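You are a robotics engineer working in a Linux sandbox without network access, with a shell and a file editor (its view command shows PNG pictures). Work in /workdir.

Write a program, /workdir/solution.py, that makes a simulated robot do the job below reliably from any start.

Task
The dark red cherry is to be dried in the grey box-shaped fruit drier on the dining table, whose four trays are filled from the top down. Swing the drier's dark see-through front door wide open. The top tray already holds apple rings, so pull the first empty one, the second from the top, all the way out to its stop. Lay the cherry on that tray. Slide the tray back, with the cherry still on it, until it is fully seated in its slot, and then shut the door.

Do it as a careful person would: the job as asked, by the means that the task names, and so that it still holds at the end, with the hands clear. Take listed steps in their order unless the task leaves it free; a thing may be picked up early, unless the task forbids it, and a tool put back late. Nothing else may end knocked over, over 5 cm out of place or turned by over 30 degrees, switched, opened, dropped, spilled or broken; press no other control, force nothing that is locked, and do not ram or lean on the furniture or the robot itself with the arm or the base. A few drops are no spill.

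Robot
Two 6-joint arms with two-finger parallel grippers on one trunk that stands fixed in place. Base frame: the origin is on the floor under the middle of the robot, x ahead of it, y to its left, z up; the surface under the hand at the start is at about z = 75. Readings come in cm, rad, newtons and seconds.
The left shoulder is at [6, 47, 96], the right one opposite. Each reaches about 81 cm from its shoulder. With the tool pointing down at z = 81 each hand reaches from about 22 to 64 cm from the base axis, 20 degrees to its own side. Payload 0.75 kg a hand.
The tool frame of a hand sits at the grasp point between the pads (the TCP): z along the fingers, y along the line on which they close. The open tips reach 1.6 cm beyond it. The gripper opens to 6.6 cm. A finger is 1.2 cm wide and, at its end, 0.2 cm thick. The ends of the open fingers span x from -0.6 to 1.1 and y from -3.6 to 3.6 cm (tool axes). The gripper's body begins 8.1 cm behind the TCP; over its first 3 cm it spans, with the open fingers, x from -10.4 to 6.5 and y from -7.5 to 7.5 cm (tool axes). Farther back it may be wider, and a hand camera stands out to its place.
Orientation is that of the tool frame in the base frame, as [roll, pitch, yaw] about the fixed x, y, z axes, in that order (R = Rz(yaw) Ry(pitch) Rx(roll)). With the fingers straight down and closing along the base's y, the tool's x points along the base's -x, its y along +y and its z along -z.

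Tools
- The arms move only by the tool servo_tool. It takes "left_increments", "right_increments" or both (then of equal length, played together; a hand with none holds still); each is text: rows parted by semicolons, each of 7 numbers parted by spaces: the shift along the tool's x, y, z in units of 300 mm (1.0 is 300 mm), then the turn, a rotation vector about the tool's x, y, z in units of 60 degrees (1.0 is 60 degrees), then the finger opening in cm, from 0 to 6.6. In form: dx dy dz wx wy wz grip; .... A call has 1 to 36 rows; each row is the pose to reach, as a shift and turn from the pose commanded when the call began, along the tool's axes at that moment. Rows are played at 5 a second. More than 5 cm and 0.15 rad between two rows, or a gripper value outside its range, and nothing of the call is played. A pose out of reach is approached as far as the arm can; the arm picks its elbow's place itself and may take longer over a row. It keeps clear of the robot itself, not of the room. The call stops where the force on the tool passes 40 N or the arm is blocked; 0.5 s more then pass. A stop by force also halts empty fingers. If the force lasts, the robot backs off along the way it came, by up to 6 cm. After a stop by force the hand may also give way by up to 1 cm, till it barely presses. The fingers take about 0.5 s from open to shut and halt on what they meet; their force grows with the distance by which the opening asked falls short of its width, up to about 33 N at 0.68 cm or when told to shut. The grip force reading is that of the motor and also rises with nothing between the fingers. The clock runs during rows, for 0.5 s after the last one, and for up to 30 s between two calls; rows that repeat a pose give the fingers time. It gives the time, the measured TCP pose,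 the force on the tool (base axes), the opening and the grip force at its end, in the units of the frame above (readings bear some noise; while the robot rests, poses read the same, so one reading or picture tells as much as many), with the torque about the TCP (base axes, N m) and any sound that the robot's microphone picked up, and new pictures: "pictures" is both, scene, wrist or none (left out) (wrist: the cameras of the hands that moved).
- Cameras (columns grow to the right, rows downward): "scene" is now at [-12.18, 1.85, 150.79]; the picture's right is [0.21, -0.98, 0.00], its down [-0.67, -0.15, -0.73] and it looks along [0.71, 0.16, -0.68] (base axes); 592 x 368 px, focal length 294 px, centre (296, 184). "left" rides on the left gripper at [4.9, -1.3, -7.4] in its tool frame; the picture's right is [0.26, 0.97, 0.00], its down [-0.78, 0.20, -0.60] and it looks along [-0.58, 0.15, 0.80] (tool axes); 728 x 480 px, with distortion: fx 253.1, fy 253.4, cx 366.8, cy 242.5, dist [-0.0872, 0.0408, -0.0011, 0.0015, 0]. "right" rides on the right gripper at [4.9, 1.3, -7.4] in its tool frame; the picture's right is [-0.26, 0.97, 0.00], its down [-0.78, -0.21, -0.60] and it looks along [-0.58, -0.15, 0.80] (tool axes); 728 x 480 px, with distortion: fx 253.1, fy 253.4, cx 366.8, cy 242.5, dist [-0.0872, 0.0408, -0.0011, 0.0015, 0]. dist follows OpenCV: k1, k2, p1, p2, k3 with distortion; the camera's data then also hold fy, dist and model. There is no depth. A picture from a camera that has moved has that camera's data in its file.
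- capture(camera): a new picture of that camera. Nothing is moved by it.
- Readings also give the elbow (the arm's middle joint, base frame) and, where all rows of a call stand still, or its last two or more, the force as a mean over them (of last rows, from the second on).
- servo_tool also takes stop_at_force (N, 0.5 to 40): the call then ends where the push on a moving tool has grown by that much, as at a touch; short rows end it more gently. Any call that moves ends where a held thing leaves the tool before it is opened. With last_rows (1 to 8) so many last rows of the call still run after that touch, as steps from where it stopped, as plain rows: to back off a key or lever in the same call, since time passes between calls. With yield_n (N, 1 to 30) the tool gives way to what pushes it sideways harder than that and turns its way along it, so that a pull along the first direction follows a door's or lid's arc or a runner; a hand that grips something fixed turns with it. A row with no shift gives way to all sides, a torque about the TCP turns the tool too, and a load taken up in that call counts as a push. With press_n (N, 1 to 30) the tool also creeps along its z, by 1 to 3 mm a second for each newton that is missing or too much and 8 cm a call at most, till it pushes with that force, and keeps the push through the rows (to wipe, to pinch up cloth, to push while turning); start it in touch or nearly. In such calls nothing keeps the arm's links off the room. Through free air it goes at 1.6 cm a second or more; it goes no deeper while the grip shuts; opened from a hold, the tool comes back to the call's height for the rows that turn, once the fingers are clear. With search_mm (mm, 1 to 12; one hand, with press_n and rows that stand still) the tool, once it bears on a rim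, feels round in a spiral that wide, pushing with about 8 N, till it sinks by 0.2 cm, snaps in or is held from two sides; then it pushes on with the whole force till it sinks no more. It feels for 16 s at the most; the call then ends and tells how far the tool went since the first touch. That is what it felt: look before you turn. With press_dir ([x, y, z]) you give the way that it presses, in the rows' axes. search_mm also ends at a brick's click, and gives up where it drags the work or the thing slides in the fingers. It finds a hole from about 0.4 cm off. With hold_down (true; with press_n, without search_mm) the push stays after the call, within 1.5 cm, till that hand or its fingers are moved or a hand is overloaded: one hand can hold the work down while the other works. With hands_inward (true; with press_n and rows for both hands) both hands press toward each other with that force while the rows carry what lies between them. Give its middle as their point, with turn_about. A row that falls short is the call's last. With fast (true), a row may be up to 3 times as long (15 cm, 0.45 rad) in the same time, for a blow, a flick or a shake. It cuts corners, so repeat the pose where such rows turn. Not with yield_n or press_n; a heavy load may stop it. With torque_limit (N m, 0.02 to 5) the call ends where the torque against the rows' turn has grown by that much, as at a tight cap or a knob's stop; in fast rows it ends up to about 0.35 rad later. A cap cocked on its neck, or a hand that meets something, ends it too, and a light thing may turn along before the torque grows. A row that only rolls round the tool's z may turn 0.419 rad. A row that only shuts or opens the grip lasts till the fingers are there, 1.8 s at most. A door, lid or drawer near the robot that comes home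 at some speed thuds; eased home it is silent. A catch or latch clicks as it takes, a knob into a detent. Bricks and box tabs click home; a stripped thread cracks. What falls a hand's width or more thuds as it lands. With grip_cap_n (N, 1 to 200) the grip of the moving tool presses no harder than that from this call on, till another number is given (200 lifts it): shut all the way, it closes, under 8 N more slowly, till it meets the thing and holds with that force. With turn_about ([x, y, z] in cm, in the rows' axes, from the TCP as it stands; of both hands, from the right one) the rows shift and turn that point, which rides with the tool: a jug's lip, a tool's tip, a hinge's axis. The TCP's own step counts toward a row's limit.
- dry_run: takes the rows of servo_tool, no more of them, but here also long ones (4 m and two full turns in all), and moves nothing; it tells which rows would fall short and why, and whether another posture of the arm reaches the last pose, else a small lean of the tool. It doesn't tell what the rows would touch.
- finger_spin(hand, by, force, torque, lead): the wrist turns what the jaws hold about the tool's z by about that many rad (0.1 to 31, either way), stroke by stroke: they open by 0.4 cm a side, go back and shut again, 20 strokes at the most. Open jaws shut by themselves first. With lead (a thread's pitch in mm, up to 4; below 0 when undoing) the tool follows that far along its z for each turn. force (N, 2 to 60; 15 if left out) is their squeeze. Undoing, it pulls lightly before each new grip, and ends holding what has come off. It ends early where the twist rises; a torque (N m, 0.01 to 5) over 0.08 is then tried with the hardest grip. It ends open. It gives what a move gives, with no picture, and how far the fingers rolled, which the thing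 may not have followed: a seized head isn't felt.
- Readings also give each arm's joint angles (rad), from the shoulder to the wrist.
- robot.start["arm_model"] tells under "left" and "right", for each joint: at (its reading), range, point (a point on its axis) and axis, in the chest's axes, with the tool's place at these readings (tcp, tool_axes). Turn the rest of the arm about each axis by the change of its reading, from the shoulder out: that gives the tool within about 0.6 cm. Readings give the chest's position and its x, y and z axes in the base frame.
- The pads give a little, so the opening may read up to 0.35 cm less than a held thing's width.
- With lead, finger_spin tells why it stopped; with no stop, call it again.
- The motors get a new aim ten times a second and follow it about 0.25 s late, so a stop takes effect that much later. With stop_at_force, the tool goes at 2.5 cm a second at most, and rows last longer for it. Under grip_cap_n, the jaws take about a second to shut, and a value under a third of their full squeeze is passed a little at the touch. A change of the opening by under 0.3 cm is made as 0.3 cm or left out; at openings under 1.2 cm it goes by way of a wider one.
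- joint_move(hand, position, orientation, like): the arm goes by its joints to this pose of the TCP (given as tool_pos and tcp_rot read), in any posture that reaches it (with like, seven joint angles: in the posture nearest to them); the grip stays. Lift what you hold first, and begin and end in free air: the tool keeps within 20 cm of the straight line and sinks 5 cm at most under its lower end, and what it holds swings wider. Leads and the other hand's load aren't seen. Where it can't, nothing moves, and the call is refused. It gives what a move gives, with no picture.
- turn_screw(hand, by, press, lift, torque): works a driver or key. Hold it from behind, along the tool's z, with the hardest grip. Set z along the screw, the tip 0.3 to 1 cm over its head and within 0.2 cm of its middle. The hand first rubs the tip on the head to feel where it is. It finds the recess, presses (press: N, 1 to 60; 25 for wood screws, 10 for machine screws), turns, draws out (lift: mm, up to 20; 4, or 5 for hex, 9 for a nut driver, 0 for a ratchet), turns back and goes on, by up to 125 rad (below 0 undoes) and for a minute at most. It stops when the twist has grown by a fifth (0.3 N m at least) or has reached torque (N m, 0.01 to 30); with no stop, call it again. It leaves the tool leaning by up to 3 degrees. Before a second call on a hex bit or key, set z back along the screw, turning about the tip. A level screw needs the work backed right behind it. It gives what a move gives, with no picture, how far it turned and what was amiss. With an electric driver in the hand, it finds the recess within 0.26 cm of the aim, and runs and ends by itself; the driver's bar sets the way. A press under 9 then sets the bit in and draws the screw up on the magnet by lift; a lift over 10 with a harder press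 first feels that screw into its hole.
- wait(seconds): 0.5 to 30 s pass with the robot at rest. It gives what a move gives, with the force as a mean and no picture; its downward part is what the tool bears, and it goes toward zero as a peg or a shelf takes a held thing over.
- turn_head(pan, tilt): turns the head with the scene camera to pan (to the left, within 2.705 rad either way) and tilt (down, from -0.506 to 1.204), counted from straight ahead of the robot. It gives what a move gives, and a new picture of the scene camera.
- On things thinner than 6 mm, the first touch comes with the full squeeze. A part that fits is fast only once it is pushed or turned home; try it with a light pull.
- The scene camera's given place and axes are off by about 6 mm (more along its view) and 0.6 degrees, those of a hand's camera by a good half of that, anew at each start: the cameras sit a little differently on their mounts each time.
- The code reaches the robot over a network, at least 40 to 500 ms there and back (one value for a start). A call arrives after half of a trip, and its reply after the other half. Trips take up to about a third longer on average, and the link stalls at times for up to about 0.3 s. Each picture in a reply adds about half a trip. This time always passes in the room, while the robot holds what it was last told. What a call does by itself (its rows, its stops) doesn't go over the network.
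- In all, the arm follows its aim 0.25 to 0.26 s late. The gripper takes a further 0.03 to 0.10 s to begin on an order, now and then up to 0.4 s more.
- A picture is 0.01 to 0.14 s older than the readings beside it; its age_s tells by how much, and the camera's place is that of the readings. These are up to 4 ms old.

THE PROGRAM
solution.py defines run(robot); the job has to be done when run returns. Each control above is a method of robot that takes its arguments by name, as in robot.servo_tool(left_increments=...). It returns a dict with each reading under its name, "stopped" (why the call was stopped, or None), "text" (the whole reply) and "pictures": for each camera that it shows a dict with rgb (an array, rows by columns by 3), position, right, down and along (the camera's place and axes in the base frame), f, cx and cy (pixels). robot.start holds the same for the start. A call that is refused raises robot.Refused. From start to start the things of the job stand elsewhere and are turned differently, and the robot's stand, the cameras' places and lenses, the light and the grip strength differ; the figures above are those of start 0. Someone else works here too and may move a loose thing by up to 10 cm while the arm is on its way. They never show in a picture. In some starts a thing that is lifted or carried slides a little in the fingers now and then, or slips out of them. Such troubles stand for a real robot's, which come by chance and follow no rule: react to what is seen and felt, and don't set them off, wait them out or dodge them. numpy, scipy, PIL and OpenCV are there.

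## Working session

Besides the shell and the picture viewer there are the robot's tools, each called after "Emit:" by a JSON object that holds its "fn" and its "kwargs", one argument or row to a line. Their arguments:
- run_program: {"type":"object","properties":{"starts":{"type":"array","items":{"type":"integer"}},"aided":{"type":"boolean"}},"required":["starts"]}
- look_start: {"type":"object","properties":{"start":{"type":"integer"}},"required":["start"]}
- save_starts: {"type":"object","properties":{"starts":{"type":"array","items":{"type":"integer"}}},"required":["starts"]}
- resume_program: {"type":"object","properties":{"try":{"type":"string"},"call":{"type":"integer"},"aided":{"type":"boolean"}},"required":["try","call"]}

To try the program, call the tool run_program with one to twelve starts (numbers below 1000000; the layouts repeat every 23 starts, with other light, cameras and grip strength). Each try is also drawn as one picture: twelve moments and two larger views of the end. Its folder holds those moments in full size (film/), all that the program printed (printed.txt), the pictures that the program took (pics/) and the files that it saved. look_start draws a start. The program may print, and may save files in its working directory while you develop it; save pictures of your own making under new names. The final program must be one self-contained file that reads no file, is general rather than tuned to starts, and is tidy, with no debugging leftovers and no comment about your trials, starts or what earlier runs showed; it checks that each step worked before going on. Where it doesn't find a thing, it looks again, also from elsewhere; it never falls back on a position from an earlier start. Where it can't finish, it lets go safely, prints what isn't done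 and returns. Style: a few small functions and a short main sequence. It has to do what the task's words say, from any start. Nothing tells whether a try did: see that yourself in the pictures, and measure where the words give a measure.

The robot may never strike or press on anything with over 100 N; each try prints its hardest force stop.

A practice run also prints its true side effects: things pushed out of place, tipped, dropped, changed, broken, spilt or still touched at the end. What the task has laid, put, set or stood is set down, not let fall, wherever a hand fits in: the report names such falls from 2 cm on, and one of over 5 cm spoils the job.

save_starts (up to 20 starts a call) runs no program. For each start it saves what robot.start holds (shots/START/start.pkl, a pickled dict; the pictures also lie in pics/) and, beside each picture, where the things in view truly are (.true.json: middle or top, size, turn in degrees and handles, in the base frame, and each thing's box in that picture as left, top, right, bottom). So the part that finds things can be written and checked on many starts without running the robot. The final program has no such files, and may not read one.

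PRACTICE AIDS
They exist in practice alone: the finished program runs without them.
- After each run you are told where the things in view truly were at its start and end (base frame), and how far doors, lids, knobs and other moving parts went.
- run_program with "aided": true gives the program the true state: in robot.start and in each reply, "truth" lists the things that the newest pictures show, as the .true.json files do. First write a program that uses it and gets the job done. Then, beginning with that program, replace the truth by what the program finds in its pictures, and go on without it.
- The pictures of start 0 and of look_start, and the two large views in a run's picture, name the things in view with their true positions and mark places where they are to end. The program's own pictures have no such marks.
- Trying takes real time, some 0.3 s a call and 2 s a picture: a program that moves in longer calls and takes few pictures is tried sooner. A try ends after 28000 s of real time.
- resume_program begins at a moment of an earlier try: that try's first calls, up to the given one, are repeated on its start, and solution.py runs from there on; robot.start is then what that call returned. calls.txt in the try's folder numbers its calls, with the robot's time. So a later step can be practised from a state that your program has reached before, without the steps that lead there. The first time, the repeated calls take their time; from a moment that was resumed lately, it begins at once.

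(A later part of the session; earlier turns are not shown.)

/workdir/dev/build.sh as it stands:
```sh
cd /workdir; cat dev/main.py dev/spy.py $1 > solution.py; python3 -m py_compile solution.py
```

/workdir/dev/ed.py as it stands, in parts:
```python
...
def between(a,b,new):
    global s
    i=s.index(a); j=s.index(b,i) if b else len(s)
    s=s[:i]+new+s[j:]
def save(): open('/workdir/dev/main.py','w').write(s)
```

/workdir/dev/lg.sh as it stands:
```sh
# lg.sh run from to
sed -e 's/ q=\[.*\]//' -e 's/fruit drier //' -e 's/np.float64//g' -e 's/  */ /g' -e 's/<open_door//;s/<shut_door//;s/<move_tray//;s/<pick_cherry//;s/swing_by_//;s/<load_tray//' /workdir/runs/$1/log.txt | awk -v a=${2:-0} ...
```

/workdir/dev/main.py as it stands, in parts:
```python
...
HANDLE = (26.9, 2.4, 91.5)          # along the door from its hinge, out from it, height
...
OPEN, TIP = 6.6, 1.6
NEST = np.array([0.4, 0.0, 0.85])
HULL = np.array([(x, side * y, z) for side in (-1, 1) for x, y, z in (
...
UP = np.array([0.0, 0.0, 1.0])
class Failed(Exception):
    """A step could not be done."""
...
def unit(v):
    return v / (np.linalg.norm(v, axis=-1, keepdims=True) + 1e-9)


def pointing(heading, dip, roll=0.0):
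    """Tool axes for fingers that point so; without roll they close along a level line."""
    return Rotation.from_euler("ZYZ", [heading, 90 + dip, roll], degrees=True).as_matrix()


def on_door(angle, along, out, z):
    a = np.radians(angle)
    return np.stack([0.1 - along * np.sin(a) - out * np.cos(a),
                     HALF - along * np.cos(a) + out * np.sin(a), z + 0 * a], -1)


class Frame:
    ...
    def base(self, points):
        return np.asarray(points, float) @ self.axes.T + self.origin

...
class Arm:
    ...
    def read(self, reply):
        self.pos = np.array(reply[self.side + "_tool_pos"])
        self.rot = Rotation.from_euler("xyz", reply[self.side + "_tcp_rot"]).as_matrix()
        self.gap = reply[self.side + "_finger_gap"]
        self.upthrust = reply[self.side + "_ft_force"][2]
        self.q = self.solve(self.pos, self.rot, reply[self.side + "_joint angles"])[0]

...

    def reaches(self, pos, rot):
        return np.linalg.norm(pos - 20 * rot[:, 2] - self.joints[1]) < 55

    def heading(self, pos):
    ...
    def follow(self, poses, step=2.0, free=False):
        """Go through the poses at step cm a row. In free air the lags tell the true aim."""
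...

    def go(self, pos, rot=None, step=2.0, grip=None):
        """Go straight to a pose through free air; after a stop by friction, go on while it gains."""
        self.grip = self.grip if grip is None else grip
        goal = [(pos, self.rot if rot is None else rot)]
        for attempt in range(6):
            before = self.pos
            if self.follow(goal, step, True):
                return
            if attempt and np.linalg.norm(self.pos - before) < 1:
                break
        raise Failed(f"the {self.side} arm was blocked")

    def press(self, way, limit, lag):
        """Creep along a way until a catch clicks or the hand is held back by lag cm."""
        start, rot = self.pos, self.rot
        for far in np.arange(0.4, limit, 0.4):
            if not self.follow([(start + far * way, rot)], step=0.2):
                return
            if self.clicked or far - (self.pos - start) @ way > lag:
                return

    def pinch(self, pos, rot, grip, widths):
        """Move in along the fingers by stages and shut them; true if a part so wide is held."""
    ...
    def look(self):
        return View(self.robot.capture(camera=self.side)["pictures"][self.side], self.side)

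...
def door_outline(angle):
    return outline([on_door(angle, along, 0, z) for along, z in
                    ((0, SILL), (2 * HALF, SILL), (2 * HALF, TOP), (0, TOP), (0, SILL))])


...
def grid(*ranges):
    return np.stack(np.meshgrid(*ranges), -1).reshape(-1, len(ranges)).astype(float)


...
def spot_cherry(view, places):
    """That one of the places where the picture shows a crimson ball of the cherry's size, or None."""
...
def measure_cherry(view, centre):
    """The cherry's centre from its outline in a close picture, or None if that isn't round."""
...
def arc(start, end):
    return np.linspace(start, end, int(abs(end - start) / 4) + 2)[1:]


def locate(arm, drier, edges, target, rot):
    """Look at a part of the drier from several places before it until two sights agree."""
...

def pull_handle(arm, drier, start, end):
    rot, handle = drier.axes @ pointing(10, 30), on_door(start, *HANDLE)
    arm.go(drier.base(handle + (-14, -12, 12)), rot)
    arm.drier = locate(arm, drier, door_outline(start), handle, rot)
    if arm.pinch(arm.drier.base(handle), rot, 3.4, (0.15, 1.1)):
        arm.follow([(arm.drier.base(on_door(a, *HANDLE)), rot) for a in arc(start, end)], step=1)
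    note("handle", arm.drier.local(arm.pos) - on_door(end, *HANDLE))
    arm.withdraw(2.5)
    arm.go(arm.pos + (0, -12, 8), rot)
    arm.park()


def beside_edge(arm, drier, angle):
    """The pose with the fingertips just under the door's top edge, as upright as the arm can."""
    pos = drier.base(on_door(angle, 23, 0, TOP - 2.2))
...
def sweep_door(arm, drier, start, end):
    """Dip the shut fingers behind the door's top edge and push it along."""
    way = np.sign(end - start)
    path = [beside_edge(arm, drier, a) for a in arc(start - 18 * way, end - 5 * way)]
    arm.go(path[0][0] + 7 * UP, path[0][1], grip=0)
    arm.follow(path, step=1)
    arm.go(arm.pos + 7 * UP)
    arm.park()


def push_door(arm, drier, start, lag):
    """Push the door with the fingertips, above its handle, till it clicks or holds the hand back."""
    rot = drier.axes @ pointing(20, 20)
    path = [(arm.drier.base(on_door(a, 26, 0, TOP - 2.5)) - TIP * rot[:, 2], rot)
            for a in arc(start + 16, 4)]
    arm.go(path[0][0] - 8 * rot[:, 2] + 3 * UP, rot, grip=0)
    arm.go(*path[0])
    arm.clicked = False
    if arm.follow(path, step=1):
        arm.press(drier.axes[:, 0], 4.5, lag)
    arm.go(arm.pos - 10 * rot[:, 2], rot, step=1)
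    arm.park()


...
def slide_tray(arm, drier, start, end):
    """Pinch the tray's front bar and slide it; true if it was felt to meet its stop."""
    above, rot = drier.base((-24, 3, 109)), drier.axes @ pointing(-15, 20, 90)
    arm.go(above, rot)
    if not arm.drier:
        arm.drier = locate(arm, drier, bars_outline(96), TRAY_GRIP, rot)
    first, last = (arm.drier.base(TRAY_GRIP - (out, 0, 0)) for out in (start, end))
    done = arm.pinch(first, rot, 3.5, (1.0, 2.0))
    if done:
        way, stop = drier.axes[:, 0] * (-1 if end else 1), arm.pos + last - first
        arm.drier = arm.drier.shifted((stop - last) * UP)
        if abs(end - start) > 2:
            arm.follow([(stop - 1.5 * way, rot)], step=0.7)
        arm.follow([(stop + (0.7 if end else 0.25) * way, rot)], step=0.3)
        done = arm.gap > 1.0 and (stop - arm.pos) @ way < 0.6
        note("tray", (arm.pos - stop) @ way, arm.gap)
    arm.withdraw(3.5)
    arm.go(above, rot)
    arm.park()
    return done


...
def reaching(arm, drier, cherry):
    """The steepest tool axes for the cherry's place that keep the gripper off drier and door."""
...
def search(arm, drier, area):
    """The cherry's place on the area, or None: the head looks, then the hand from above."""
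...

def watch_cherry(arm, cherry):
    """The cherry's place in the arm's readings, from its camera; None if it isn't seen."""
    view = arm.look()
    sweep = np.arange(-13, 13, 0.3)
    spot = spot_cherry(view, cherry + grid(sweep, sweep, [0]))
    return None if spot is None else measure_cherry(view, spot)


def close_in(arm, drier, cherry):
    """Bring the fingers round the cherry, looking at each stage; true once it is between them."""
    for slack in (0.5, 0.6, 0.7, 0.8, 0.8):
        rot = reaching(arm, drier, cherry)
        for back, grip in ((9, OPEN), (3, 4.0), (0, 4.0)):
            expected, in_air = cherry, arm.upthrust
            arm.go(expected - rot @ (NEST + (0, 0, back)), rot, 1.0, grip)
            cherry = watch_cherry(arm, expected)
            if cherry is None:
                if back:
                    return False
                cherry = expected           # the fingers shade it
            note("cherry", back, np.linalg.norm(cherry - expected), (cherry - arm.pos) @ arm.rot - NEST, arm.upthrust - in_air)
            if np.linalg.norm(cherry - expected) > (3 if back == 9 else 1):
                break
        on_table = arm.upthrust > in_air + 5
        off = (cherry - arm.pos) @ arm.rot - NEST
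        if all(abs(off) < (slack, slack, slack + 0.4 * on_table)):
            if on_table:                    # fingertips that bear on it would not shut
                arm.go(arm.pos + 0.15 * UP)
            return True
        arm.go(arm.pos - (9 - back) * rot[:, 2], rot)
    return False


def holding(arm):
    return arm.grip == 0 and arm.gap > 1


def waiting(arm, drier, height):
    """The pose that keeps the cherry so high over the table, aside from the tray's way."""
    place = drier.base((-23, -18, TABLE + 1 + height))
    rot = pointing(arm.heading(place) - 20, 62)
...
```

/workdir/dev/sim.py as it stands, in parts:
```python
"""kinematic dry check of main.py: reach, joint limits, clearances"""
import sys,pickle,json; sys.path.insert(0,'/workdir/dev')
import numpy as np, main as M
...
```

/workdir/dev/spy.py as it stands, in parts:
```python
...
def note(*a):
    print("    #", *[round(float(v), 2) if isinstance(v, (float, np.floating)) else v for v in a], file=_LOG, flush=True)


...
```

```bash
cd /workdir; cat > /tmp/e.py <<'E'
import sys; sys.path.insert(0,'/workdir/dev'); from ed import *
between('    def go(self, pos','    def press(', '''    def pursue(self, poses, step, free=False):
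        """Follow the poses; after a stop by friction, go on more slowly while that gains."""
        for attempt in range(8):
            before = self.pos
            if self.follow(poses, step * (0.5 if attempt else 1), free):
                return True
            if attempt and np.linalg.norm(self.pos - before) < 0.4:
                break
            nearest = np.argmin([np.linalg.norm(pos - self.pos) for pos, _ in poses])
            poses = poses[nearest + 1:] or poses[-1:]
        return False

    def go(self, pos, rot=None, step=2.0, grip=None):
        """Go straight to a pose through free air."""
        self.grip = self.grip if grip is None else grip
        if not self.pursue([(pos, self.rot if rot is None else rot)], step, free=True):
            raise Failed(f"the {self.side} arm was blocked")

''')
rep('''    def reaches(self, pos, rot):
        return np.linalg.norm(pos - 20 * rot[:, 2] - self.joints[1]) < 55
''','''    def reaches(self, pos, rot, stretch=55):
        return np.linalg.norm(pos - 20 * rot[:, 2] - self.joints[1]) < stretch
''')
between('def pull_handle','    note("handle"','''def pull_handle(arm, drier, start, end):
    """Pinch the handle and pull it along its arc, with the arm bent enough to pull well."""
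    handle = on_door(start, *HANDLE)
    for ease in range(11):
        rot = drier.axes @ pointing(10 + ease, 30 - ease)
        if arm.reaches(drier.base(handle), rot, stretch=52):
            break
    arm.go(drier.base(handle + (-14, -12, 12)), rot)
    arm.drier = locate(arm, drier, door_outline(start), handle, rot)
    if arm.pinch(arm.drier.base(handle), rot, 3.4, (0.15, 1.1)):
        path = [(arm.drier.base(on_door(a, *HANDLE)), rot) for a in arc(start, end)]
        if arm.pursue(path[:1], 0.3):
            arm.pursue(path[1:], 1)
''')
rep("    arm.follow(path, step=1)\n    arm.go(arm.pos + 7 * UP)","    arm.pursue(path, 1)\n    arm.go(arm.pos + 7 * UP)")
rep("    if arm.follow(path, step=1):\n        arm.press","    if arm.pursue(path, 1):\n        arm.press")
rep("arm.follow([(stop - 1.5 * way, rot)], step=0.7)","arm.pursue([(stop - 1.5 * way, rot)], 0.7)")
save()
E
python3 /tmp/e.py; sh dev/lg.sh 022_start10 38 75 | cut -c1-330
```

```text
[38] look<watch_cherry<close_in t=None | # spot [41.92 2.45 75.32] 0.4 | # measure [41.97 2.52 75.49] [0.63 1.09 2.57] | # cherry 0 0.18 [ 0.14 -0.23 0.49] 6.4
[39] close_in t=94.7 R n=5 p=[42.25 2.81 77.24] F=[ 8.4 12.8 -4.9] gap=4.03 gf=0.0 | # err [0.37 0.08 0.16]
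[40] fingers t=95.9 R n=2 p=[42.2 2.79 77.29] F=[-3.9 -4. -4.9] gap=3.03 gf=0.1
[41] fingers t=98.4 R n=2 p=[42.28 2.77 77.38] F=[ 5.4 6.6 -0.1] gap=1.7 gf=3.2 | T cherry [41.3, 2.4, 76.1]
[42] fingers t=99.4 R n=2 p=[42.29 2.79 77.41] F=[4.1 7.5 0. ] gap=1.7 gf=3.4
[43] pick_cherry t=101.0 R n=5 p=[42.21 2.53 79.75] F=[ 1.9 1.1 -8.6] gap=1.7 gf=4.0 | T cherry [41.3, 2.2, 78.4] | # err [-0.08 -0.26 -0.66]
[44] pick_cherry t=105.7 R n=21 p=[ 36.71 -10.98 79.59] F=[-3.9 -3.2 -0.7] gap=0.0 gf=4.2 STOP stopped in row 17 (right hand): the held thing left the tool; the commanded pose is now the measured one | T cherry [37.7, -9.9, 76.0]
[45] pick_cherry t=107.5 R n=6 p=[ 35.42 -14.78 79.74] F=[ 7.8 11.7 -8.3] gap=0.0 gf=3.0 | # err [ 0.01 -0.1 -0.2 ]
[46] fingers t=108.7 R n=2 p=[ 35.43 -14.82 79.75] F=[ 7.8 12.5 -7.1] gap=4.0 gf=0.1
[47] pick_cherry t=111.3 R n=10 p=[ 28.88 -18.2 92.81] F=[ 7.9 10.3 -4.2] gap=4.0 gf=0.1 | # err [-0.38 -0.14 -0.22]
[48] park t=115.7 R n=19 p=[ 29.19 -39.76 111.3 ] F=[ -9.1 -2.2 -10.5] gap=6.6 gf=0.0 | # err [0.19 0.24 0.3 ]
[49] glance<search t=116.8 | # spot [37.68 -9.64 76. ] 0.27
[50] pick_cherry t=121.7 R n=20 p=[ 33.8 -11.98 97.35] F=[ -7.7 -12.1 -1.7] gap=6.6 gf=0.0 | # err [ 0.09 -0.19 -0.17]
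[51] close_in t=125.3 R n=15 p=[ 36.05 -10.49 85.32] F=[-2.5 -1.5 4.3] gap=6.6 gf=0.1 | # err [-0.19 -0.15 -0.4 ]
[52] look<watch_cherry<close_in t=None | # spot [37.58 -9.62 76. ] 0.48 | # measure [38.01 -9.6 75.02] [0.25 0.4 0.67] | # cherry 9 1.04 [-0.43 -0.14 9.67] 6.0
[53] close_in t=128.2 R n=10 p=[37.73 -9.59 79.11] F=[-8.6 -8.9 4.6] gap=4.0 gf=0.1 | # err [0.08 0.22 0.24]
[54] look<watch_cherry<close_in t=None | # spot [38.21 -9.7 75.02] 0.47 | # measure [38.17 -9.69 75.18] [0.63 0.68 1.13] | # cherry 3 0.24 [ 0.11 -0.32 3.06] 0.3
[55] close_in t=130.0 R n=5 p=[38.26 -9.7 76.85] F=[-21.1 -22.1 21. ] gap=3.96 gf=0.0 | # err [-0.1 -0.12 0.75]
[56] look<watch_cherry<close_in t=None | # spot [38.67 -9.79 75.18] 0.48 | # measure [38.17 -9.74 75.36] [0.72 0.9 1.3 ] | # cherry 0 0.19 [0.01 0.01 0.59] 16.4
[57] close_in t=131.6 R n=4 p=[38.76 -9.52 77.18] F=[ 2.8 3.6 -2.1] gap=4.0 gf=0.0 | # err [0.5 0.18 0.18]
[58] fingers t=132.8 R n=2 p=[38.8 -9.54 77.2 ] F=[ 0.8 0.7 -2.1] gap=2.99 gf=0.1
[59] fingers t=135.1 R n=2 p=[38.87 -9.49 77.21] F=[ 4.2 4.7 -0.5] gap=1.31 gf=5.5 | T cherry [37.4, -10.1, 76.0]
[60] fingers t=136.1 R n=2 p=[38.87 -9.49 77.21] F=[4.4 4.1 0.7] gap=1.31 gf=5.8
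[61] fingers t=137.3 R n=2 p=[38.84 -9.45 77.22] F=[-2.3 -1.8 -2.7] gap=4.01 gf=0.1 | T cherry [37.5, -10.1, 76.0]
[62] pick_cherry t=140.1 R n=11 p=[ 35.48 -11.03 90.87] F=[ 1.9 -0.4 -9.6] gap=4.01 gf=0.0 | # err [-0.47 0.16 -0.96]
[63] park t=145.1 R n=22 p=[ 28.96 -40.19 110.95] F=[ 2.4 1.3 -9. ] gap=6.6 gf=0.1 | # err [-0.04 -0.19 -0.05]
[64] glance<search t=146.2 | # spot [37.43 -9.64 76. ] 0.28
[65] pick_cherry t=151.1 R n=20 p=[ 33.88 -11.74 97.59] F=[ -9.2 -13.5 -4.7] gap=6.6 gf=0.0 | # err [0.3 0.29 0.07]
[66] close_in t=154.9 R n=16 p=[ 35.81 -11.07 85.5 ] F=[0.4 1.4 5.9] gap=6.6 gf=0.1 | # err [-0.3 -0.48 -0.22]
[67] look<watch_cherry<close_in t=None | # spot [37.45 -9.87 76. ] 0.5 | # measure [37.87 -9.7 75.03] [0.4 0.42 0.77] | # cherry 9 1.02 [-0.73 0.18 9.9 ] 10.6
[68] close_in t=157.6 R n=9 p=[37.62 -9.84 78.84] F=[ -9.4 -11.1 4.8] gap=4.0 gf=0.0 | # err [ 0.11 0.06 -0.04]
[69] look<watch_cherry<close_in t=None | # spot [38.07 -9.8 75.03] 0.5 | # measure [38.06 -9.75 75.03] [0.59 0.65 1.58] | # cherry 3 0.2 [-0.02 -0.12 2.96] -1.1
[70] close_in t=159.5 R n=5 p=[38.09 -9.63 76.88] F=[-19.2 -20.9 20.3] gap=3.94 gf=0.0 | # err [-0.15 0.01 0.93]
[71] look<watch_cherry<close_in t=None | # spot [37.96 -9.85 75.03] 0.48 | # measure [38.07 -9.77 75.19] [0.7 0.84 2.41] | # cherry 0 0.16 [ 0.05 -0.1 0.78] 15.5
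[72] close_in t=161.1 R n=4 p=[38.49 -9.48 77.07] F=[-5. -5.2 -3. ] gap=4.0 gf=0.0 | # err [0.4 0.15 0.04]
[73] fingers t=162.3 R n=2 p=[38.54 -9.48 77.11] F=[-1.2 -2.2 -2.1] gap=2.99 gf=0.0
[74] fingers t=165.1 R n=2 p=[38.63 -9.37 77.17] F=[ 0.8 3.1 -0.2] gap=1.39 gf=4.0 | T cherry [37.3, -9.9, 76.0]
[75] fingers t=166.1 R n=2 p=[38.63 -9.37 77.18] F=[0.4 1.9 0.7] gap=1.39 gf=3.3
```

```bash
cd /workdir; cat > /tmp/ct.py <<'E'
import re,glob,numpy as np,collections,sys
from scipy.spatial.transform import Rotation
np.set_printoptions(precision=2,suppress=True,linewidth=190)
A=lambda s: np.array(s.split(),float)
for d in sorted(sum([glob.glob(p) for p in sys.argv[1:]],[])):
    try: L=open(d+'/log.txt').read(); T=open(d+'/text.txt').read()
    except: continue
    blocks=re.split(r'\n(?=\[\d+\])',L)
    for i,b in enumerate(blocks):
        m=re.search(r'# cherry 0 (\S+) \[(.*?)\]',b)
        if not m: continue
        p=blocks[i-1]; n=int(p[1:p.index(']')])
        mm=re.search(r'p=\[(.*?)\] F=\[(.*?)\]',p); pos,F=A(mm[1]),A(mm[2]); e=re.search(r'# err \[(.*?)\]',p); err=A(e[1]) if e else np.zeros(3)*np.nan
        k=max(j for j in range(i-1) if ' F=' in blocks[j]); F0=A(re.search(r'F=\[(.*?)\]',blocks[k])[1])
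        t=re.search(rf'(?m)^{n} time.*?right_tcp_rot: \[(.*?)\]',T,re.S); R=Rotation.from_euler('xyz',eval(t[1])).as_matrix()
        low=min((pos+R@np.array([x,y,1.6]))[2] for x in(-.6,1.1) for y in (-2.1,2.1))
        zs=[A(re.search(r'# measure \[(.*?)\]',blocks[j])[1])[2] if '# measure' in blocks[j] else np.nan for j in (i-4,i-2,i)]
        gaps=[re.search(r'gap=(\S+)',blocks[j])[1] for j in range(i+1,min(i+6,len(blocks))) if 'gap=' in blocks[j] and 'fingers' in blocks[j]]
        print(d[5:].ljust(13),f"dip={np.degrees(np.arcsin(-R[2,2])):.0f} xy={pos[:2]} low={low:.2f} errz={err[2]:5.2f} dF={F[2]-F0[2]:5.1f} zs={np.array(zs)} off={A(m[2])} {gaps[-1:]}", 'TOUCH' if F[2]-F0[2]>5 else '')
E
python3 /tmp/ct.py 'runs/01[5-9]_*' 'runs/02[0-2]_*'
```

```text
015_start1    dip=78 xy=[30.79 -9.11] low=83.85 errz=-0.07 dF=  8.5 zs=[  nan   nan 76.13] off=[1.06 0.24 8.58] [] TOUCH
015_start1    dip=78 xy=[33.   -6.25] low=84.34 errz= 0.00 dF=  5.3 zs=[  nan   nan 76.32] off=[-0.29 -0.34  9.18] ['3.04'] TOUCH
015_start10   dip=70 xy=[39.08  0.75] low=83.49 errz=-0.02 dF=  4.8 zs=[  nan   nan 75.57] off=[-0.09  0.03  9.44] ['2.99'] 
015_start16   dip=74 xy=[41.53 -3.85] low=83.54 errz=-0.20 dF=  5.2 zs=[  nan   nan 75.97] off=[ 1.44 -1.27  8.41] [] TOUCH
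015_start16   dip=78 xy=[41.35 -5.13] low=84.06 errz= 0.19 dF= -3.7 zs=[  nan   nan 76.18] off=[ 0.28 -0.24  8.92] ['3.0'] 
015_start5    dip=78 xy=[37.27 -4.2 ] low=83.74 errz=-0.18 dF= 10.9 zs=[  nan   nan 75.75] off=[-0.55  1.77  9.16] [] TOUCH
015_start6    dip=78 xy=[ 23.23 -10.04] low=83.83 errz=-0.08 dF=  8.9 zs=[ nan  nan 76.1] off=[-0.98 -1.8   9.04] [] TOUCH
015_start6    dip=78 xy=[ 30.36 -16.49] low=84.29 errz= 0.11 dF=  5.6 zs=[  nan   nan 75.98] off=[ 0.4  -0.35  9.34] ['2.99'] TOUCH
015_start8    dip=78 xy=[ 29.46 -11.88] low=83.58 errz=-0.34 dF=  7.6 zs=[  nan   nan 76.36] off=[ 0.26 -0.59  8.23] ['2.96'] TOUCH
016_start11   dip=78 xy=[28.53 -8.52] low=83.81 errz=-0.11 dF=  8.9 zs=[  nan   nan 76.24] off=[-0.35 -0.84  8.7 ] ['2.94'] TOUCH
016_start14   dip=79 xy=[28.43 -4.77] low=83.80 errz=-0.13 dF=  9.6 zs=[  nan   nan 76.05] off=[0.02 1.29 8.79] ['3.0'] TOUCH
016_start15   dip=78 xy=[34.3   1.99] low=83.77 errz=-0.15 dF=  9.4 zs=[  nan   nan 76.23] off=[ 0.93 -1.84  8.42] ['3.04'] TOUCH
016_start17   dip=78 xy=[33.16 -8.6 ] low=83.71 errz=-0.22 dF=  6.9 zs=[  nan   nan 75.42] off=[ 0.47 -1.48  9.26] ['3.12'] TOUCH
016_start19   dip=78 xy=[35.87 -4.3 ] low=83.75 errz=-0.17 dF=  9.9 zs=[  nan   nan 75.94] off=[ 0.19 -0.05  8.85] [] TOUCH
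016_start19   dip=78 xy=[ 30.26 -10.58] low=83.79 errz=-0.13 dF= 10.9 zs=[ nan  nan 75.8] off=[ 0.45 -0.36  8.98] ['3.0'] TOUCH
016_start2    dip=74 xy=[39.61 -0.26] low=83.73 errz= 0.01 dF=  6.6 zs=[  nan   nan 76.21] off=[ 0.19 -0.51  8.73] [] TOUCH
016_start2    dip=61 xy=[35.31  4.93] low=84.01 errz= 0.42 dF=  2.6 zs=[  nan   nan 76.37] off=[0.62 0.1  9.5 ] ['2.99'] 
016_start21   dip=79 xy=[36.86 -8.51] low=83.65 errz=-0.28 dF=  7.6 zs=[  nan   nan 75.86] off=[-2.2  -0.46  9.28] ['3.02'] TOUCH
016_start22   dip=78 xy=[ 23.97 -15.81] low=83.91 errz=-0.01 dF= 10.9 zs=[  nan   nan 76.04] off=[ 0.67 -0.57  8.81] ['3.01'] TOUCH
016_start7    dip=74 xy=[36.2  1.8] low=83.82 errz= 0.08 dF=  7.3 zs=[  nan   nan 75.96] off=[0.13 0.36 9.09] ['3.01'] TOUCH
017_start100  dip=78 xy=[ 28.68 -12.15] low=83.66 errz=-0.26 dF=  7.2 zs=[  nan   nan 75.77] off=[-0.41 -1.11  9.06] ['3.03'] TOUCH
017_start101  dip=78 xy=[ 24.27 -16.47] low=83.72 errz=-0.20 dF= 10.7 zs=[  nan   nan 76.28] off=[0.22 0.21 8.46] ['3.01'] TOUCH
017_start102  dip=74 xy=[38.84  0.62] low=83.61 errz=-0.12 dF=  7.7 zs=[  nan   nan 75.78] off=[-0.56 -0.44  9.29] ['3.05'] TOUCH
017_start103  dip=78 xy=[30.33 -8.28] low=83.70 errz=-0.23 dF=  8.2 zs=[  nan   nan 75.57] off=[1.18 0.09 8.96] ['3.11'] TOUCH
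017_start104  dip=72 xy=[47.32 -6.09] low=83.58 errz=-0.05 dF=  5.6 zs=[  nan   nan 76.26] off=[ 1.7  -0.59  8.12] ['2.99'] TOUCH
017_start105  dip=78 xy=[ 25.72 -10.72] low=83.88 errz=-0.05 dF=  9.9 zs=[  nan   nan 76.11] off=[ 0.59 -1.49  8.71] ['2.99'] TOUCH
017_start106  dip=78 xy=[26.68 -4.27] low=83.68 errz=-0.24 dF=  8.9 zs=[  nan   nan 75.83] off=[-1.19 -0.02  9.17] ['3.0'] TOUCH
017_start107  dip=78 xy=[33.91  0.66] low=83.55 errz=-0.37 dF= 10.8 zs=[  nan   nan 75.92] off=[-0.02 -0.91  8.7 ] ['3.0'] TOUCH
017_start108  dip=76 xy=[40.31 -3.41] low=83.87 errz= 0.04 dF=  4.4 zs=[  nan   nan 76.01] off=[ 0.27 -2.08  8.96] [] 
017_start108  dip=70 xy=[40.23 -6.04] low=83.65 errz= 0.15 dF= -8.1 zs=[  nan   nan 75.93] off=[-0.11  0.02  9.28] ['2.97'] 
017_start109  dip=78 xy=[33.89 -9.32] low=83.68 errz=-0.25 dF=  7.9 zs=[  nan   nan 76.11] off=[ 0.78 -0.22  8.46] ['2.99'] TOUCH
018_start0    dip=60 xy=[45.69 -2.12] low=82.49 errz=-0.30 dF=  3.4 zs=[  nan   nan 76.36] off=[ 0.08 -0.78  8.17] ['2.96'] 
018_start101  dip=78 xy=[ 24.31 -16.43] low=83.88 errz=-0.04 dF=  9.9 zs=[  nan   nan 76.35] off=[0.24 0.22 8.55] ['3.01'] TOUCH
018_start106  dip=78 xy=[26.74 -4.18] low=83.65 errz=-0.28 dF=  7.9 zs=[ nan  nan 75.9] off=[-1.11 -0.12  9.03] [] TOUCH
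018_start106  dip=78 xy=[23.72  1.59] low=83.80 errz=-0.10 dF=  6.2 zs=[ nan  nan 75.9] off=[-0.7   0.07  9.15] ['3.04'] TOUCH
018_start110  dip=62 xy=[41.92  0.44] low=82.77 errz=-0.18 dF=  3.4 zs=[  nan   nan 76.42] off=[-1.14  0.23  8.92] ['3.02'] 
018_start19   dip=78 xy=[35.94 -4.41] low=83.72 errz=-0.21 dF= 11.1 zs=[  nan   nan 75.91] off=[0.16 0.06 8.84] ['3.0'] TOUCH
018_start4    dip=74 xy=[47.49 -8.44] low=83.76 errz= 0.02 dF=  5.0 zs=[  nan   nan 76.03] off=[0.15 1.46 8.94] ['3.0'] 
019_start111  dip=78 xy=[36.1  -4.71] low=83.85 errz=-0.08 dF= 10.6 zs=[  nan   nan 76.41] off=[ 0.07 -0.15  8.48] [] TOUCH
019_start111  dip=78 xy=[31.48 -7.55] low=84.41 errz= 0.11 dF=  3.0 zs=[ nan  nan 76.4] off=[0.47 0.3  9.  ] ['2.94'] 
019_start111  dip=78 xy=[ 37.47 -12.99] low=83.84 errz=-0.08 dF= 10.1 zs=[  nan   nan 76.34] off=[0.48 0.07 8.48] ['3.01'] TOUCH
019_start112  dip=78 xy=[22.93 -1.8 ] low=83.83 errz=-0.09 dF=  8.4 zs=[  nan   nan 75.76] off=[-1.25  0.43  9.4 ] ['3.04'] TOUCH
019_start112  dip=78 xy=[31.93 -6.47] low=83.64 errz=-0.28 dF=  8.1 zs=[  nan   nan 75.22] off=[-1.64  0.19  9.83] [] TOUCH
019_start112  dip=79 xy=[31.61 -8.32] low=83.68 errz=-0.25 dF=  7.2 zs=[  nan   nan 75.27] off=[-1.88  0.29  9.85] ['3.1'] TOUCH
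019_start112  dip=70 xy=[37.    2.13] low=83.47 errz=-0.04 dF=  5.3 zs=[  nan   nan 75.87] off=[-1.4   0.23  9.6 ] ['3.01'] TOUCH
019_start113  dip=78 xy=[38.49 -8.85] low=83.63 errz=-0.30 dF=  8.1 zs=[  nan   nan 76.16] off=[-1.07  1.04  8.74] [] TOUCH
019_start113  dip=67 xy=[ 41.67 -13.02] low=83.80 errz= 0.09 dF=  3.0 zs=[  nan   nan 76.64] off=[0.56 0.06 8.57] ['2.98'] 
019_start113  dip=78 xy=[ 30.01 -19.69] low=83.91 errz=-0.01 dF=  9.3 zs=[  nan   nan 76.19] off=[-1.34  0.71  9.08] ['2.96'] TOUCH
020_start112  dip=78 xy=[24.53  0.65] low=75.00 errz= 0.18 dF=  1.7 zs=[75.37 75.71 75.72] off=[0.04 0.27 0.16] ['1.93'] 
020_start112  dip=78 xy=[ 27.87 -13.73] low=74.94 errz= 0.46 dF= 16.0 zs=[75.4  75.37 75.56] off=[0.06 0.2  0.26] ['3.61'] TOUCH
020_start112  dip=78 xy=[ 27.95 -13.78] low=74.99 errz= 0.53 dF= 16.4 zs=[75.36 75.35 75.57] off=[0.15 0.14 0.28] ['3.63'] TOUCH
020_start112  dip=78 xy=[ 27.88 -13.89] low=74.96 errz= 0.33 dF= 14.2 zs=[75.3  75.52 75.49] off=[0.03 0.18 0.35] ['3.63'] TOUCH
020_start112  dip=78 xy=[ 27.97 -14.  ] low=74.97 errz= 0.39 dF= 12.7 zs=[75.32 75.46 75.53] off=[0.04 0.18 0.32] ['3.63'] TOUCH
020_start112  dip=78 xy=[ 27.97 -13.97] low=74.96 errz= 0.40 dF= 12.3 zs=[75.34 75.46 75.62] off=[0.12 0.05 0.22] ['3.64'] TOUCH
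020_start114  dip=78 xy=[ 25.75 -14.4 ] low=75.10 errz= 0.03 dF=  0.4 zs=[76.07 75.97 76.03] off=[-0.06  0.05 -0.02] ['2.08'] 
020_start115  dip=46 xy=[55.   -9.58] low=75.07 errz= 0.18 dF=  3.2 zs=[76.26 75.92 75.88] off=[ 0.42 -0.   -0.1 ] ['3.0'] 
020_start116  dip=78 xy=[30.95 -8.41] low=75.46 errz=-0.01 dF= -0.2 zs=[76.18 76.36 76.42] off=[-0.09 -0.02 -0.05] ['2.07'] 
020_start116  dip=58 xy=[46.24 -1.67] low=75.18 errz=-0.01 dF=  0.3 zs=[76.33 76.2  76.05] off=[-0.3  -0.15  0.36] ['2.03'] 
021_start112  dip=78 xy=[ 27.84 -13.68] low=74.95 errz= 0.45 dF= 12.2 zs=[75.35 75.39 75.51] off=[0.09 0.13 0.31] ['1.71'] TOUCH
021_start112  dip=78 xy=[ 28.66 -12.86] low=74.97 errz= 0.44 dF= 12.8 zs=[75.42 75.43 75.5 ] off=[0.13 0.16 0.35] ['1.8'] TOUCH
022_start10   dip=70 xy=[41.88  2.73] low=75.03 errz= 0.67 dF=  6.4 zs=[75.54 75.32 75.49] off=[ 0.14 -0.23  0.49] ['1.7'] TOUCH
022_start10   dip=78 xy=[38.26 -9.7 ] low=75.05 errz= 0.75 dF= 16.4 zs=[75.02 75.18 75.36] off=[0.01 0.01 0.59] ['4.01'] TOUCH
022_start10   dip=78 xy=[38.09 -9.63] low=75.07 errz= 0.93 dF= 15.5 zs=[75.03 75.03 75.19] off=[ 0.05 -0.1   0.78] ['4.0'] TOUCH
022_start10   dip=78 xy=[37.88 -9.45] low=75.07 errz= 0.81 dF= 16.1 zs=[74.92 75.15 75.17] off=[-0.01 -0.17  0.8 ] ['3.94'] TOUCH
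022_start10   dip=78 xy=[37.89 -9.23] low=75.06 errz= 0.83 dF= 16.4 zs=[75.07 75.13 75.14] off=[ 0.07 -0.21  0.82] ['4.05'] TOUCH
022_start117  dip=76 xy=[42.15  0.83] low=75.09 errz= 0.05 dF=  0.5 zs=[76.1  75.95 75.96] off=[-0.05 -0.19  0.05] ['1.92'] 
022_start5    dip=78 xy=[38.45 -1.74] low=75.10 errz= 0.51 dF=  8.2 zs=[75.78 75.48 75.59] off=[ 0.01 -0.17  0.4 ] ['1.96'] TOUCH
```

```bash
cd /workdir; cat > /tmp/ct2.py <<'E'
import re,glob,numpy as np,collections,sys
from scipy.spatial.transform import Rotation
np.set_printoptions(precision=2,suppress=True,linewidth=190)
A=lambda s: np.array(s.split(),float)
rows=[]
for d in sorted(sum([glob.glob(p) for p in sys.argv[1:]],[])):
    try: L=open(d+'/log.txt').read(); T=open(d+'/text.txt').read()
    except: continue
    blocks=re.split(r'\n(?=\[\d+\])',L)
    mv=[i for i,b in enumerate(blocks) if ' R n=' in b]
    for k,i in enumerate(mv):
        p=blocks[i]
        if 'pick_cherry' not in p.split('\n')[0] or 'fingers' in p.split('\n')[0]: continue
        n=int(p[1:p.index(']')])
        mm=re.search(r'p=\[(.*?)\] F=\[(.*?)\]',p); pos,F=A(mm[1]),A(mm[2]); e=re.search(r'# err \[(.*?)\]',p); err=A(e[1]) if e else np.zeros(3)*np.nan
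        if pos[2]>77.8: continue
        F0=A(re.search(r'F=\[(.*?)\]',blocks[mv[k-1]])[1])
        t=re.search(rf'(?m)^{n} time.*?right_tcp_rot: \[(.*?)\]',T,re.S); R=Rotation.from_euler('xyz',eval(t[1])).as_matrix()
        low=min((pos+R@np.array([x,y,1.6]))[2] for x in(-.6,1.1) for y in (-2.1,2.1))
        zs=[A(m[1])[2] for j in range(i-5,i+2) for m in [re.search(r'# measure \[(.*?)\]',blocks[j])] if m]
        gaps=[re.search(r'gap=(\S+)',blocks[j])[1] for j in range(i+1,min(i+7,len(blocks))) if 'gap=' in blocks[j] and 'fingers' in blocks[j]]
        rows.append((F[2]-F0[2],f"{d[5:].ljust(13)} dip={np.degrees(np.arcsin(-R[2,2])):.0f} xy={pos[:2].round()} low={low:.2f} errz={err[2]:5.2f} dF={F[2]-F0[2]:5.1f} zs={np.array(zs)} {gaps[-1:]}"))
for _,r in sorted(rows): print(r)
E
python3 /tmp/ct2.py 'runs/01[3-9]_*' 'runs/022_start5' | grep -v "dF=-[0-9][0-9]"
```

```text
016_start22   dip=78 xy=[ 25. -15.] low=75.03 errz=-0.22 dF= -1.9 zs=[76.04 76.12 76.17] ['1.94']
017_start104  dip=72 xy=[48. -6.] low=75.41 errz=-0.01 dF= -1.7 zs=[76.26 76.34 76.37] ['2.0']
015_start8    dip=78 xy=[ 31. -11.] low=75.59 errz= 0.06 dF= -1.0 zs=[76.36 76.42 76.47] ['2.06']
018_start101  dip=78 xy=[ 25. -16.] low=75.46 errz=-0.11 dF= -0.8 zs=[76.35 76.46 76.53] ['2.09']
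017_start101  dip=78 xy=[ 25. -15.] low=75.68 errz= 0.15 dF= -0.8 zs=[76.28 76.42 76.53] ['2.09']
017_start105  dip=78 xy=[ 28. -11.] low=75.35 errz=-0.10 dF= -0.8 zs=[76.11 76.34 76.48] ['1.97']
016_start15   dip=77 xy=[36.  1.] low=75.56 errz= 0.22 dF= -0.7 zs=[76.23 76.22 76.27] ['2.04']
019_start111  dip=78 xy=[ 39. -12.] low=75.40 errz= 0.10 dF= -0.6 zs=[76.34 76.19 76.28] ['2.02']
017_start107  dip=78 xy=[36.  1.] low=75.08 errz=-0.01 dF= -0.5 zs=[75.92 75.97 75.96] ['2.1']
015_start6    dip=78 xy=[ 32. -16.] low=75.21 errz=-0.03 dF= -0.3 zs=[75.98 76.12 76.19] ['1.91']
014_start13   dip=78 xy=[ 28. -12.] low=75.68 errz= 0.18 dF= -0.3 zs=[76.15 76.4  76.52] ['1.99']
017_start109  dip=78 xy=[35. -9.] low=75.32 errz=-0.01 dF= -0.3 zs=[76.11 76.22 76.18] ['1.96']
016_start19   dip=78 xy=[ 32. -10.] low=75.14 errz= 0.09 dF= -0.1 zs=[75.8  75.93 76.11] ['2.08']
016_start11   dip=78 xy=[30. -8.] low=75.37 errz=-0.00 dF= -0.1 zs=[76.24 76.27 76.25] ['2.05']
017_start106  dip=78 xy=[29. -2.] low=75.08 errz= 0.08 dF=  0.4 zs=[75.83 75.88 76.  ] ['2.08']
016_start2    dip=62 xy=[39.  8.] low=75.43 errz= 0.09 dF=  0.4 zs=[76.37 76.34 76.36] ['1.93']
016_start14   dip=78 xy=[29. -3.] low=75.06 errz=-0.05 dF=  0.7 zs=[76.05 76.   76.01] ['2.08']
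017_start108  dip=70 xy=[43. -4.] low=74.91 errz=-0.18 dF=  0.7 zs=[75.93 76.04 76.18] ['1.91']
014_start16   dip=78 xy=[43. -4.] low=75.32 errz= 0.03 dF=  0.8 zs=[76.02 76.17 76.31] ['1.9']
015_start16   dip=78 xy=[43. -4.] low=75.24 errz= 0.01 dF=  1.0 zs=[76.18 76.12 76.14] ['1.9']
014_start12   dip=74 xy=[49. -6.] low=75.49 errz= 0.01 dF=  1.0 zs=[76.45 76.39 76.42] ['1.95']
013_start18   dip=62 xy=[45.  3.] low=75.30 errz=-0.03 dF=  1.1 zs=[76.53 76.33 76.23] ['2.07']
019_start111  dip=78 xy=[33. -6.] low=75.39 errz=-0.12 dF=  1.5 zs=[76.4  76.39 76.49] ['2.05']
013_start4    dip=72 xy=[49. -6.] low=75.18 errz= 0.01 dF=  1.8 zs=[76.05 76.11 76.1 ] ['2.01']
018_start4    dip=74 xy=[49. -6.] low=75.14 errz=-0.01 dF=  1.8 zs=[76.03 76.06 76.13] ['2.01']
018_start0    dip=61 xy=[50. -1.] low=74.95 errz=-0.14 dF=  1.8 zs=[76.36 76.08 75.91] ['2.07']
016_start7    dip=74 xy=[38.  3.] low=75.03 errz= 0.03 dF=  2.1 zs=[75.96 75.92 76.11] ['2.02']
013_start20   dip=78 xy=[24.  1.] low=75.17 errz= 0.03 dF=  2.2 zs=[76.03 76.03 76.17] ['1.9']
015_start1    dip=78 xy=[35. -5.] low=75.19 errz=-0.13 dF=  2.3 zs=[76.32 76.2  76.27] ['2.06']
017_start102  dip=74 xy=[42.  2.] low=75.12 errz= 0.14 dF=  2.3 zs=[75.78 75.9  76.09] ['2.05']
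019_start113  dip=68 xy=[ 44. -12.] low=75.74 errz= 0.08 dF=  2.5 zs=[76.64 76.62 76.42] ['2.05']
018_start19   dip=78 xy=[38. -3.] low=74.85 errz=-0.11 dF=  2.7 zs=[75.91 75.85 76.16] ['2.04']
018_start110  dip=62 xy=[46.  3.] low=75.39 errz= 0.05 dF=  2.8 zs=[76.42 76.35 76.09] ['2.06']
015_start5    dip=78 xy=[39. -2.] low=75.09 errz= 0.51 dF=  3.0 zs=[75.75 75.37 75.48 75.5 ] ['2.0']
018_start106  dip=78 xy=[25.  4.] low=75.03 errz= 0.13 dF=  3.6 zs=[75.9  75.78 75.86] ['1.92']
014_start9    dip=78 xy=[ 26. -15.] low=74.99 errz= 0.09 dF=  3.9 zs=[75.78 75.79 75.83] ['3.13']
019_start112  dip=70 xy=[40.  5.] low=75.10 errz= 0.22 dF=  4.1 zs=[75.87 75.83 75.79] ['1.83']
014_start5    dip=78 xy=[39. -1.] low=75.11 errz= 0.55 dF=  4.6 zs=[75.56 75.49 75.44 75.5 ] ['2.0']
016_start21   dip=78 xy=[40. -7.] low=75.06 errz= 0.34 dF=  4.6 zs=[75.86 75.6  75.72] ['2.09']
014_start3    dip=78 xy=[ 37. -12.] low=74.92 errz= 0.14 dF=  4.7 zs=[75.61 75.65 75.67] ['2.04']
015_start10   dip=70 xy=[42.  3.] low=75.10 errz= 0.42 dF=  5.2 zs=[75.57 75.64 75.6 ] ['2.02']
016_start17   dip=78 xy=[35. -9.] low=74.89 errz= 0.33 dF=  5.4 zs=[75.42 75.45 75.56] ['3.12']
017_start100  dip=78 xy=[ 31. -12.] low=74.99 errz= 0.10 dF=  5.5 zs=[75.77 75.77 75.79] ['3.07']
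019_start112  dip=78 xy=[24.  1.] low=75.04 errz= 0.35 dF=  6.1 zs=[75.76 75.59 75.5 ] ['1.93']
017_start103  dip=78 xy=[31. -8.] low=74.94 errz= 0.34 dF=  6.6 zs=[75.57 75.48 75.56] ['2.83']
014_start5    dip=78 xy=[39. -2.] low=75.12 errz= 0.51 dF=  6.6 zs=[75.56 75.49 75.44] ['2.0']
013_start3    dip=78 xy=[ 37. -11.] low=74.92 errz= 0.18 dF=  6.9 zs=[75.61 75.63 75.67] ['2.06']
019_start112  dip=78 xy=[34. -4.] low=75.00 errz= 0.57 dF=  7.1 zs=[75.32 75.31 75.4 ] ['0.0']
019_start113  dip=78 xy=[ 32. -17.] low=75.53 errz= 0.33 dF=  7.3 zs=[76.19 76.09 76.15] ['1.96']
019_start112  dip=77 xy=[34. -5.] low=75.08 errz= 0.67 dF=  7.6 zs=[75.27 75.32 75.45] ['2.75']
022_start5    dip=78 xy=[38. -2.] low=75.10 errz= 0.51 dF=  8.2 zs=[75.78 75.48 75.59] ['1.96']
019_start112  dip=78 xy=[34. -4.] low=74.99 errz= 0.55 dF=  9.3 zs=[75.34 75.34 75.32] []
015_start5    dip=78 xy=[39. -2.] low=75.14 errz= 0.66 dF= 10.2 zs=[75.75 75.37 75.48] ['2.0']
019_start112  dip=78 xy=[34. -4.] low=75.01 errz= 0.53 dF= 11.5 zs=[75.35 75.36 75.34] []
019_start112  dip=78 xy=[34. -4.] low=75.02 errz= 0.66 dF= 12.0 zs=[75.22 75.26 75.35] []
019_start112  dip=78 xy=[34. -4.] low=75.00 errz= 0.56 dF= 14.8 zs=[75.36 75.34 75.34] []
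019_start112  dip=78 xy=[34. -4.] low=75.00 errz= 0.58 dF= 16.6 zs=[75.34 75.32 75.31] ['0.0']
019_start112  dip=78 xy=[34. -4.] low=75.02 errz= 0.56 dF= 17.0 zs=[75.26 75.35 75.36] []
```

```bash
cd /workdir; cat > /tmp/e.py <<'E'
import sys; sys.path.insert(0,'/workdir/dev'); from ed import *
rep("NEST = np.array([0.4, 0.0, 0.85])","NEST = np.array([0.4, 0.0, 0.95])")
between('def watch_cherry','def holding','''def watch_cherry(arm, cherry):
    """The cherry's place in the arm's readings, from its camera; None if it isn't seen.

    Its size tells the distance, and so does the level it lies on, the better the steeper the view.
    """
    view, sweep = arm.look(), np.arange(-13, 13, 0.3)
    spot = spot_cherry(view, cherry + grid(sweep, sweep, [0]))
    seen = None if spot is None else measure_cherry(view, spot)
    if seen is None:
        return None
    ray = unit(seen - view.pos)
    seen = seen + ray * ray[2] * (cherry[2] - seen[2]) / (ray[2] ** 2 + 0.15)
    return np.r_[seen[:2], cherry[2]]


def close_in(arm, drier, cherry):
    """Bring the fingers round the cherry, looking at each stage; true once it is between them."""
    for slack in (0.5, 0.6, 0.7, 0.8, 0.8):
        rot = reaching(arm, drier, cherry)
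        for back, grip in ((9, OPEN), (3, 4.0), (0, 4.0)):
            expected, in_air = cherry, arm.upthrust
            goal = expected - rot @ (NEST + (0, 0, back))
            arm.go(goal, rot, 1.0, grip)
            cherry = watch_cherry(arm, expected)
            if cherry is None:
                if back:
                    return False
                cherry = expected           # the fingers shade it
            note("cherry", back, np.linalg.norm(cherry - expected), (cherry - arm.pos) @ arm.rot - NEST, arm.upthrust - in_air)
            if np.linalg.norm(cherry - expected) > (3 if back == 9 else 1):
                break
        if not back and arm.upthrust > in_air + 8:      # tips that bear on the table would not shut
            cherry = cherry + np.clip(arm.pos[2] - goal[2], 0.15, 0.5) * UP
        elif all(abs((cherry - arm.pos) @ arm.rot - NEST) < slack):
            return True
        arm.go(arm.pos - (9 - back) * rot[:, 2], rot)
    return False


''')
save()
E
python3 /tmp/e.py; sh dev/build.sh
```

```text
(no output)
```

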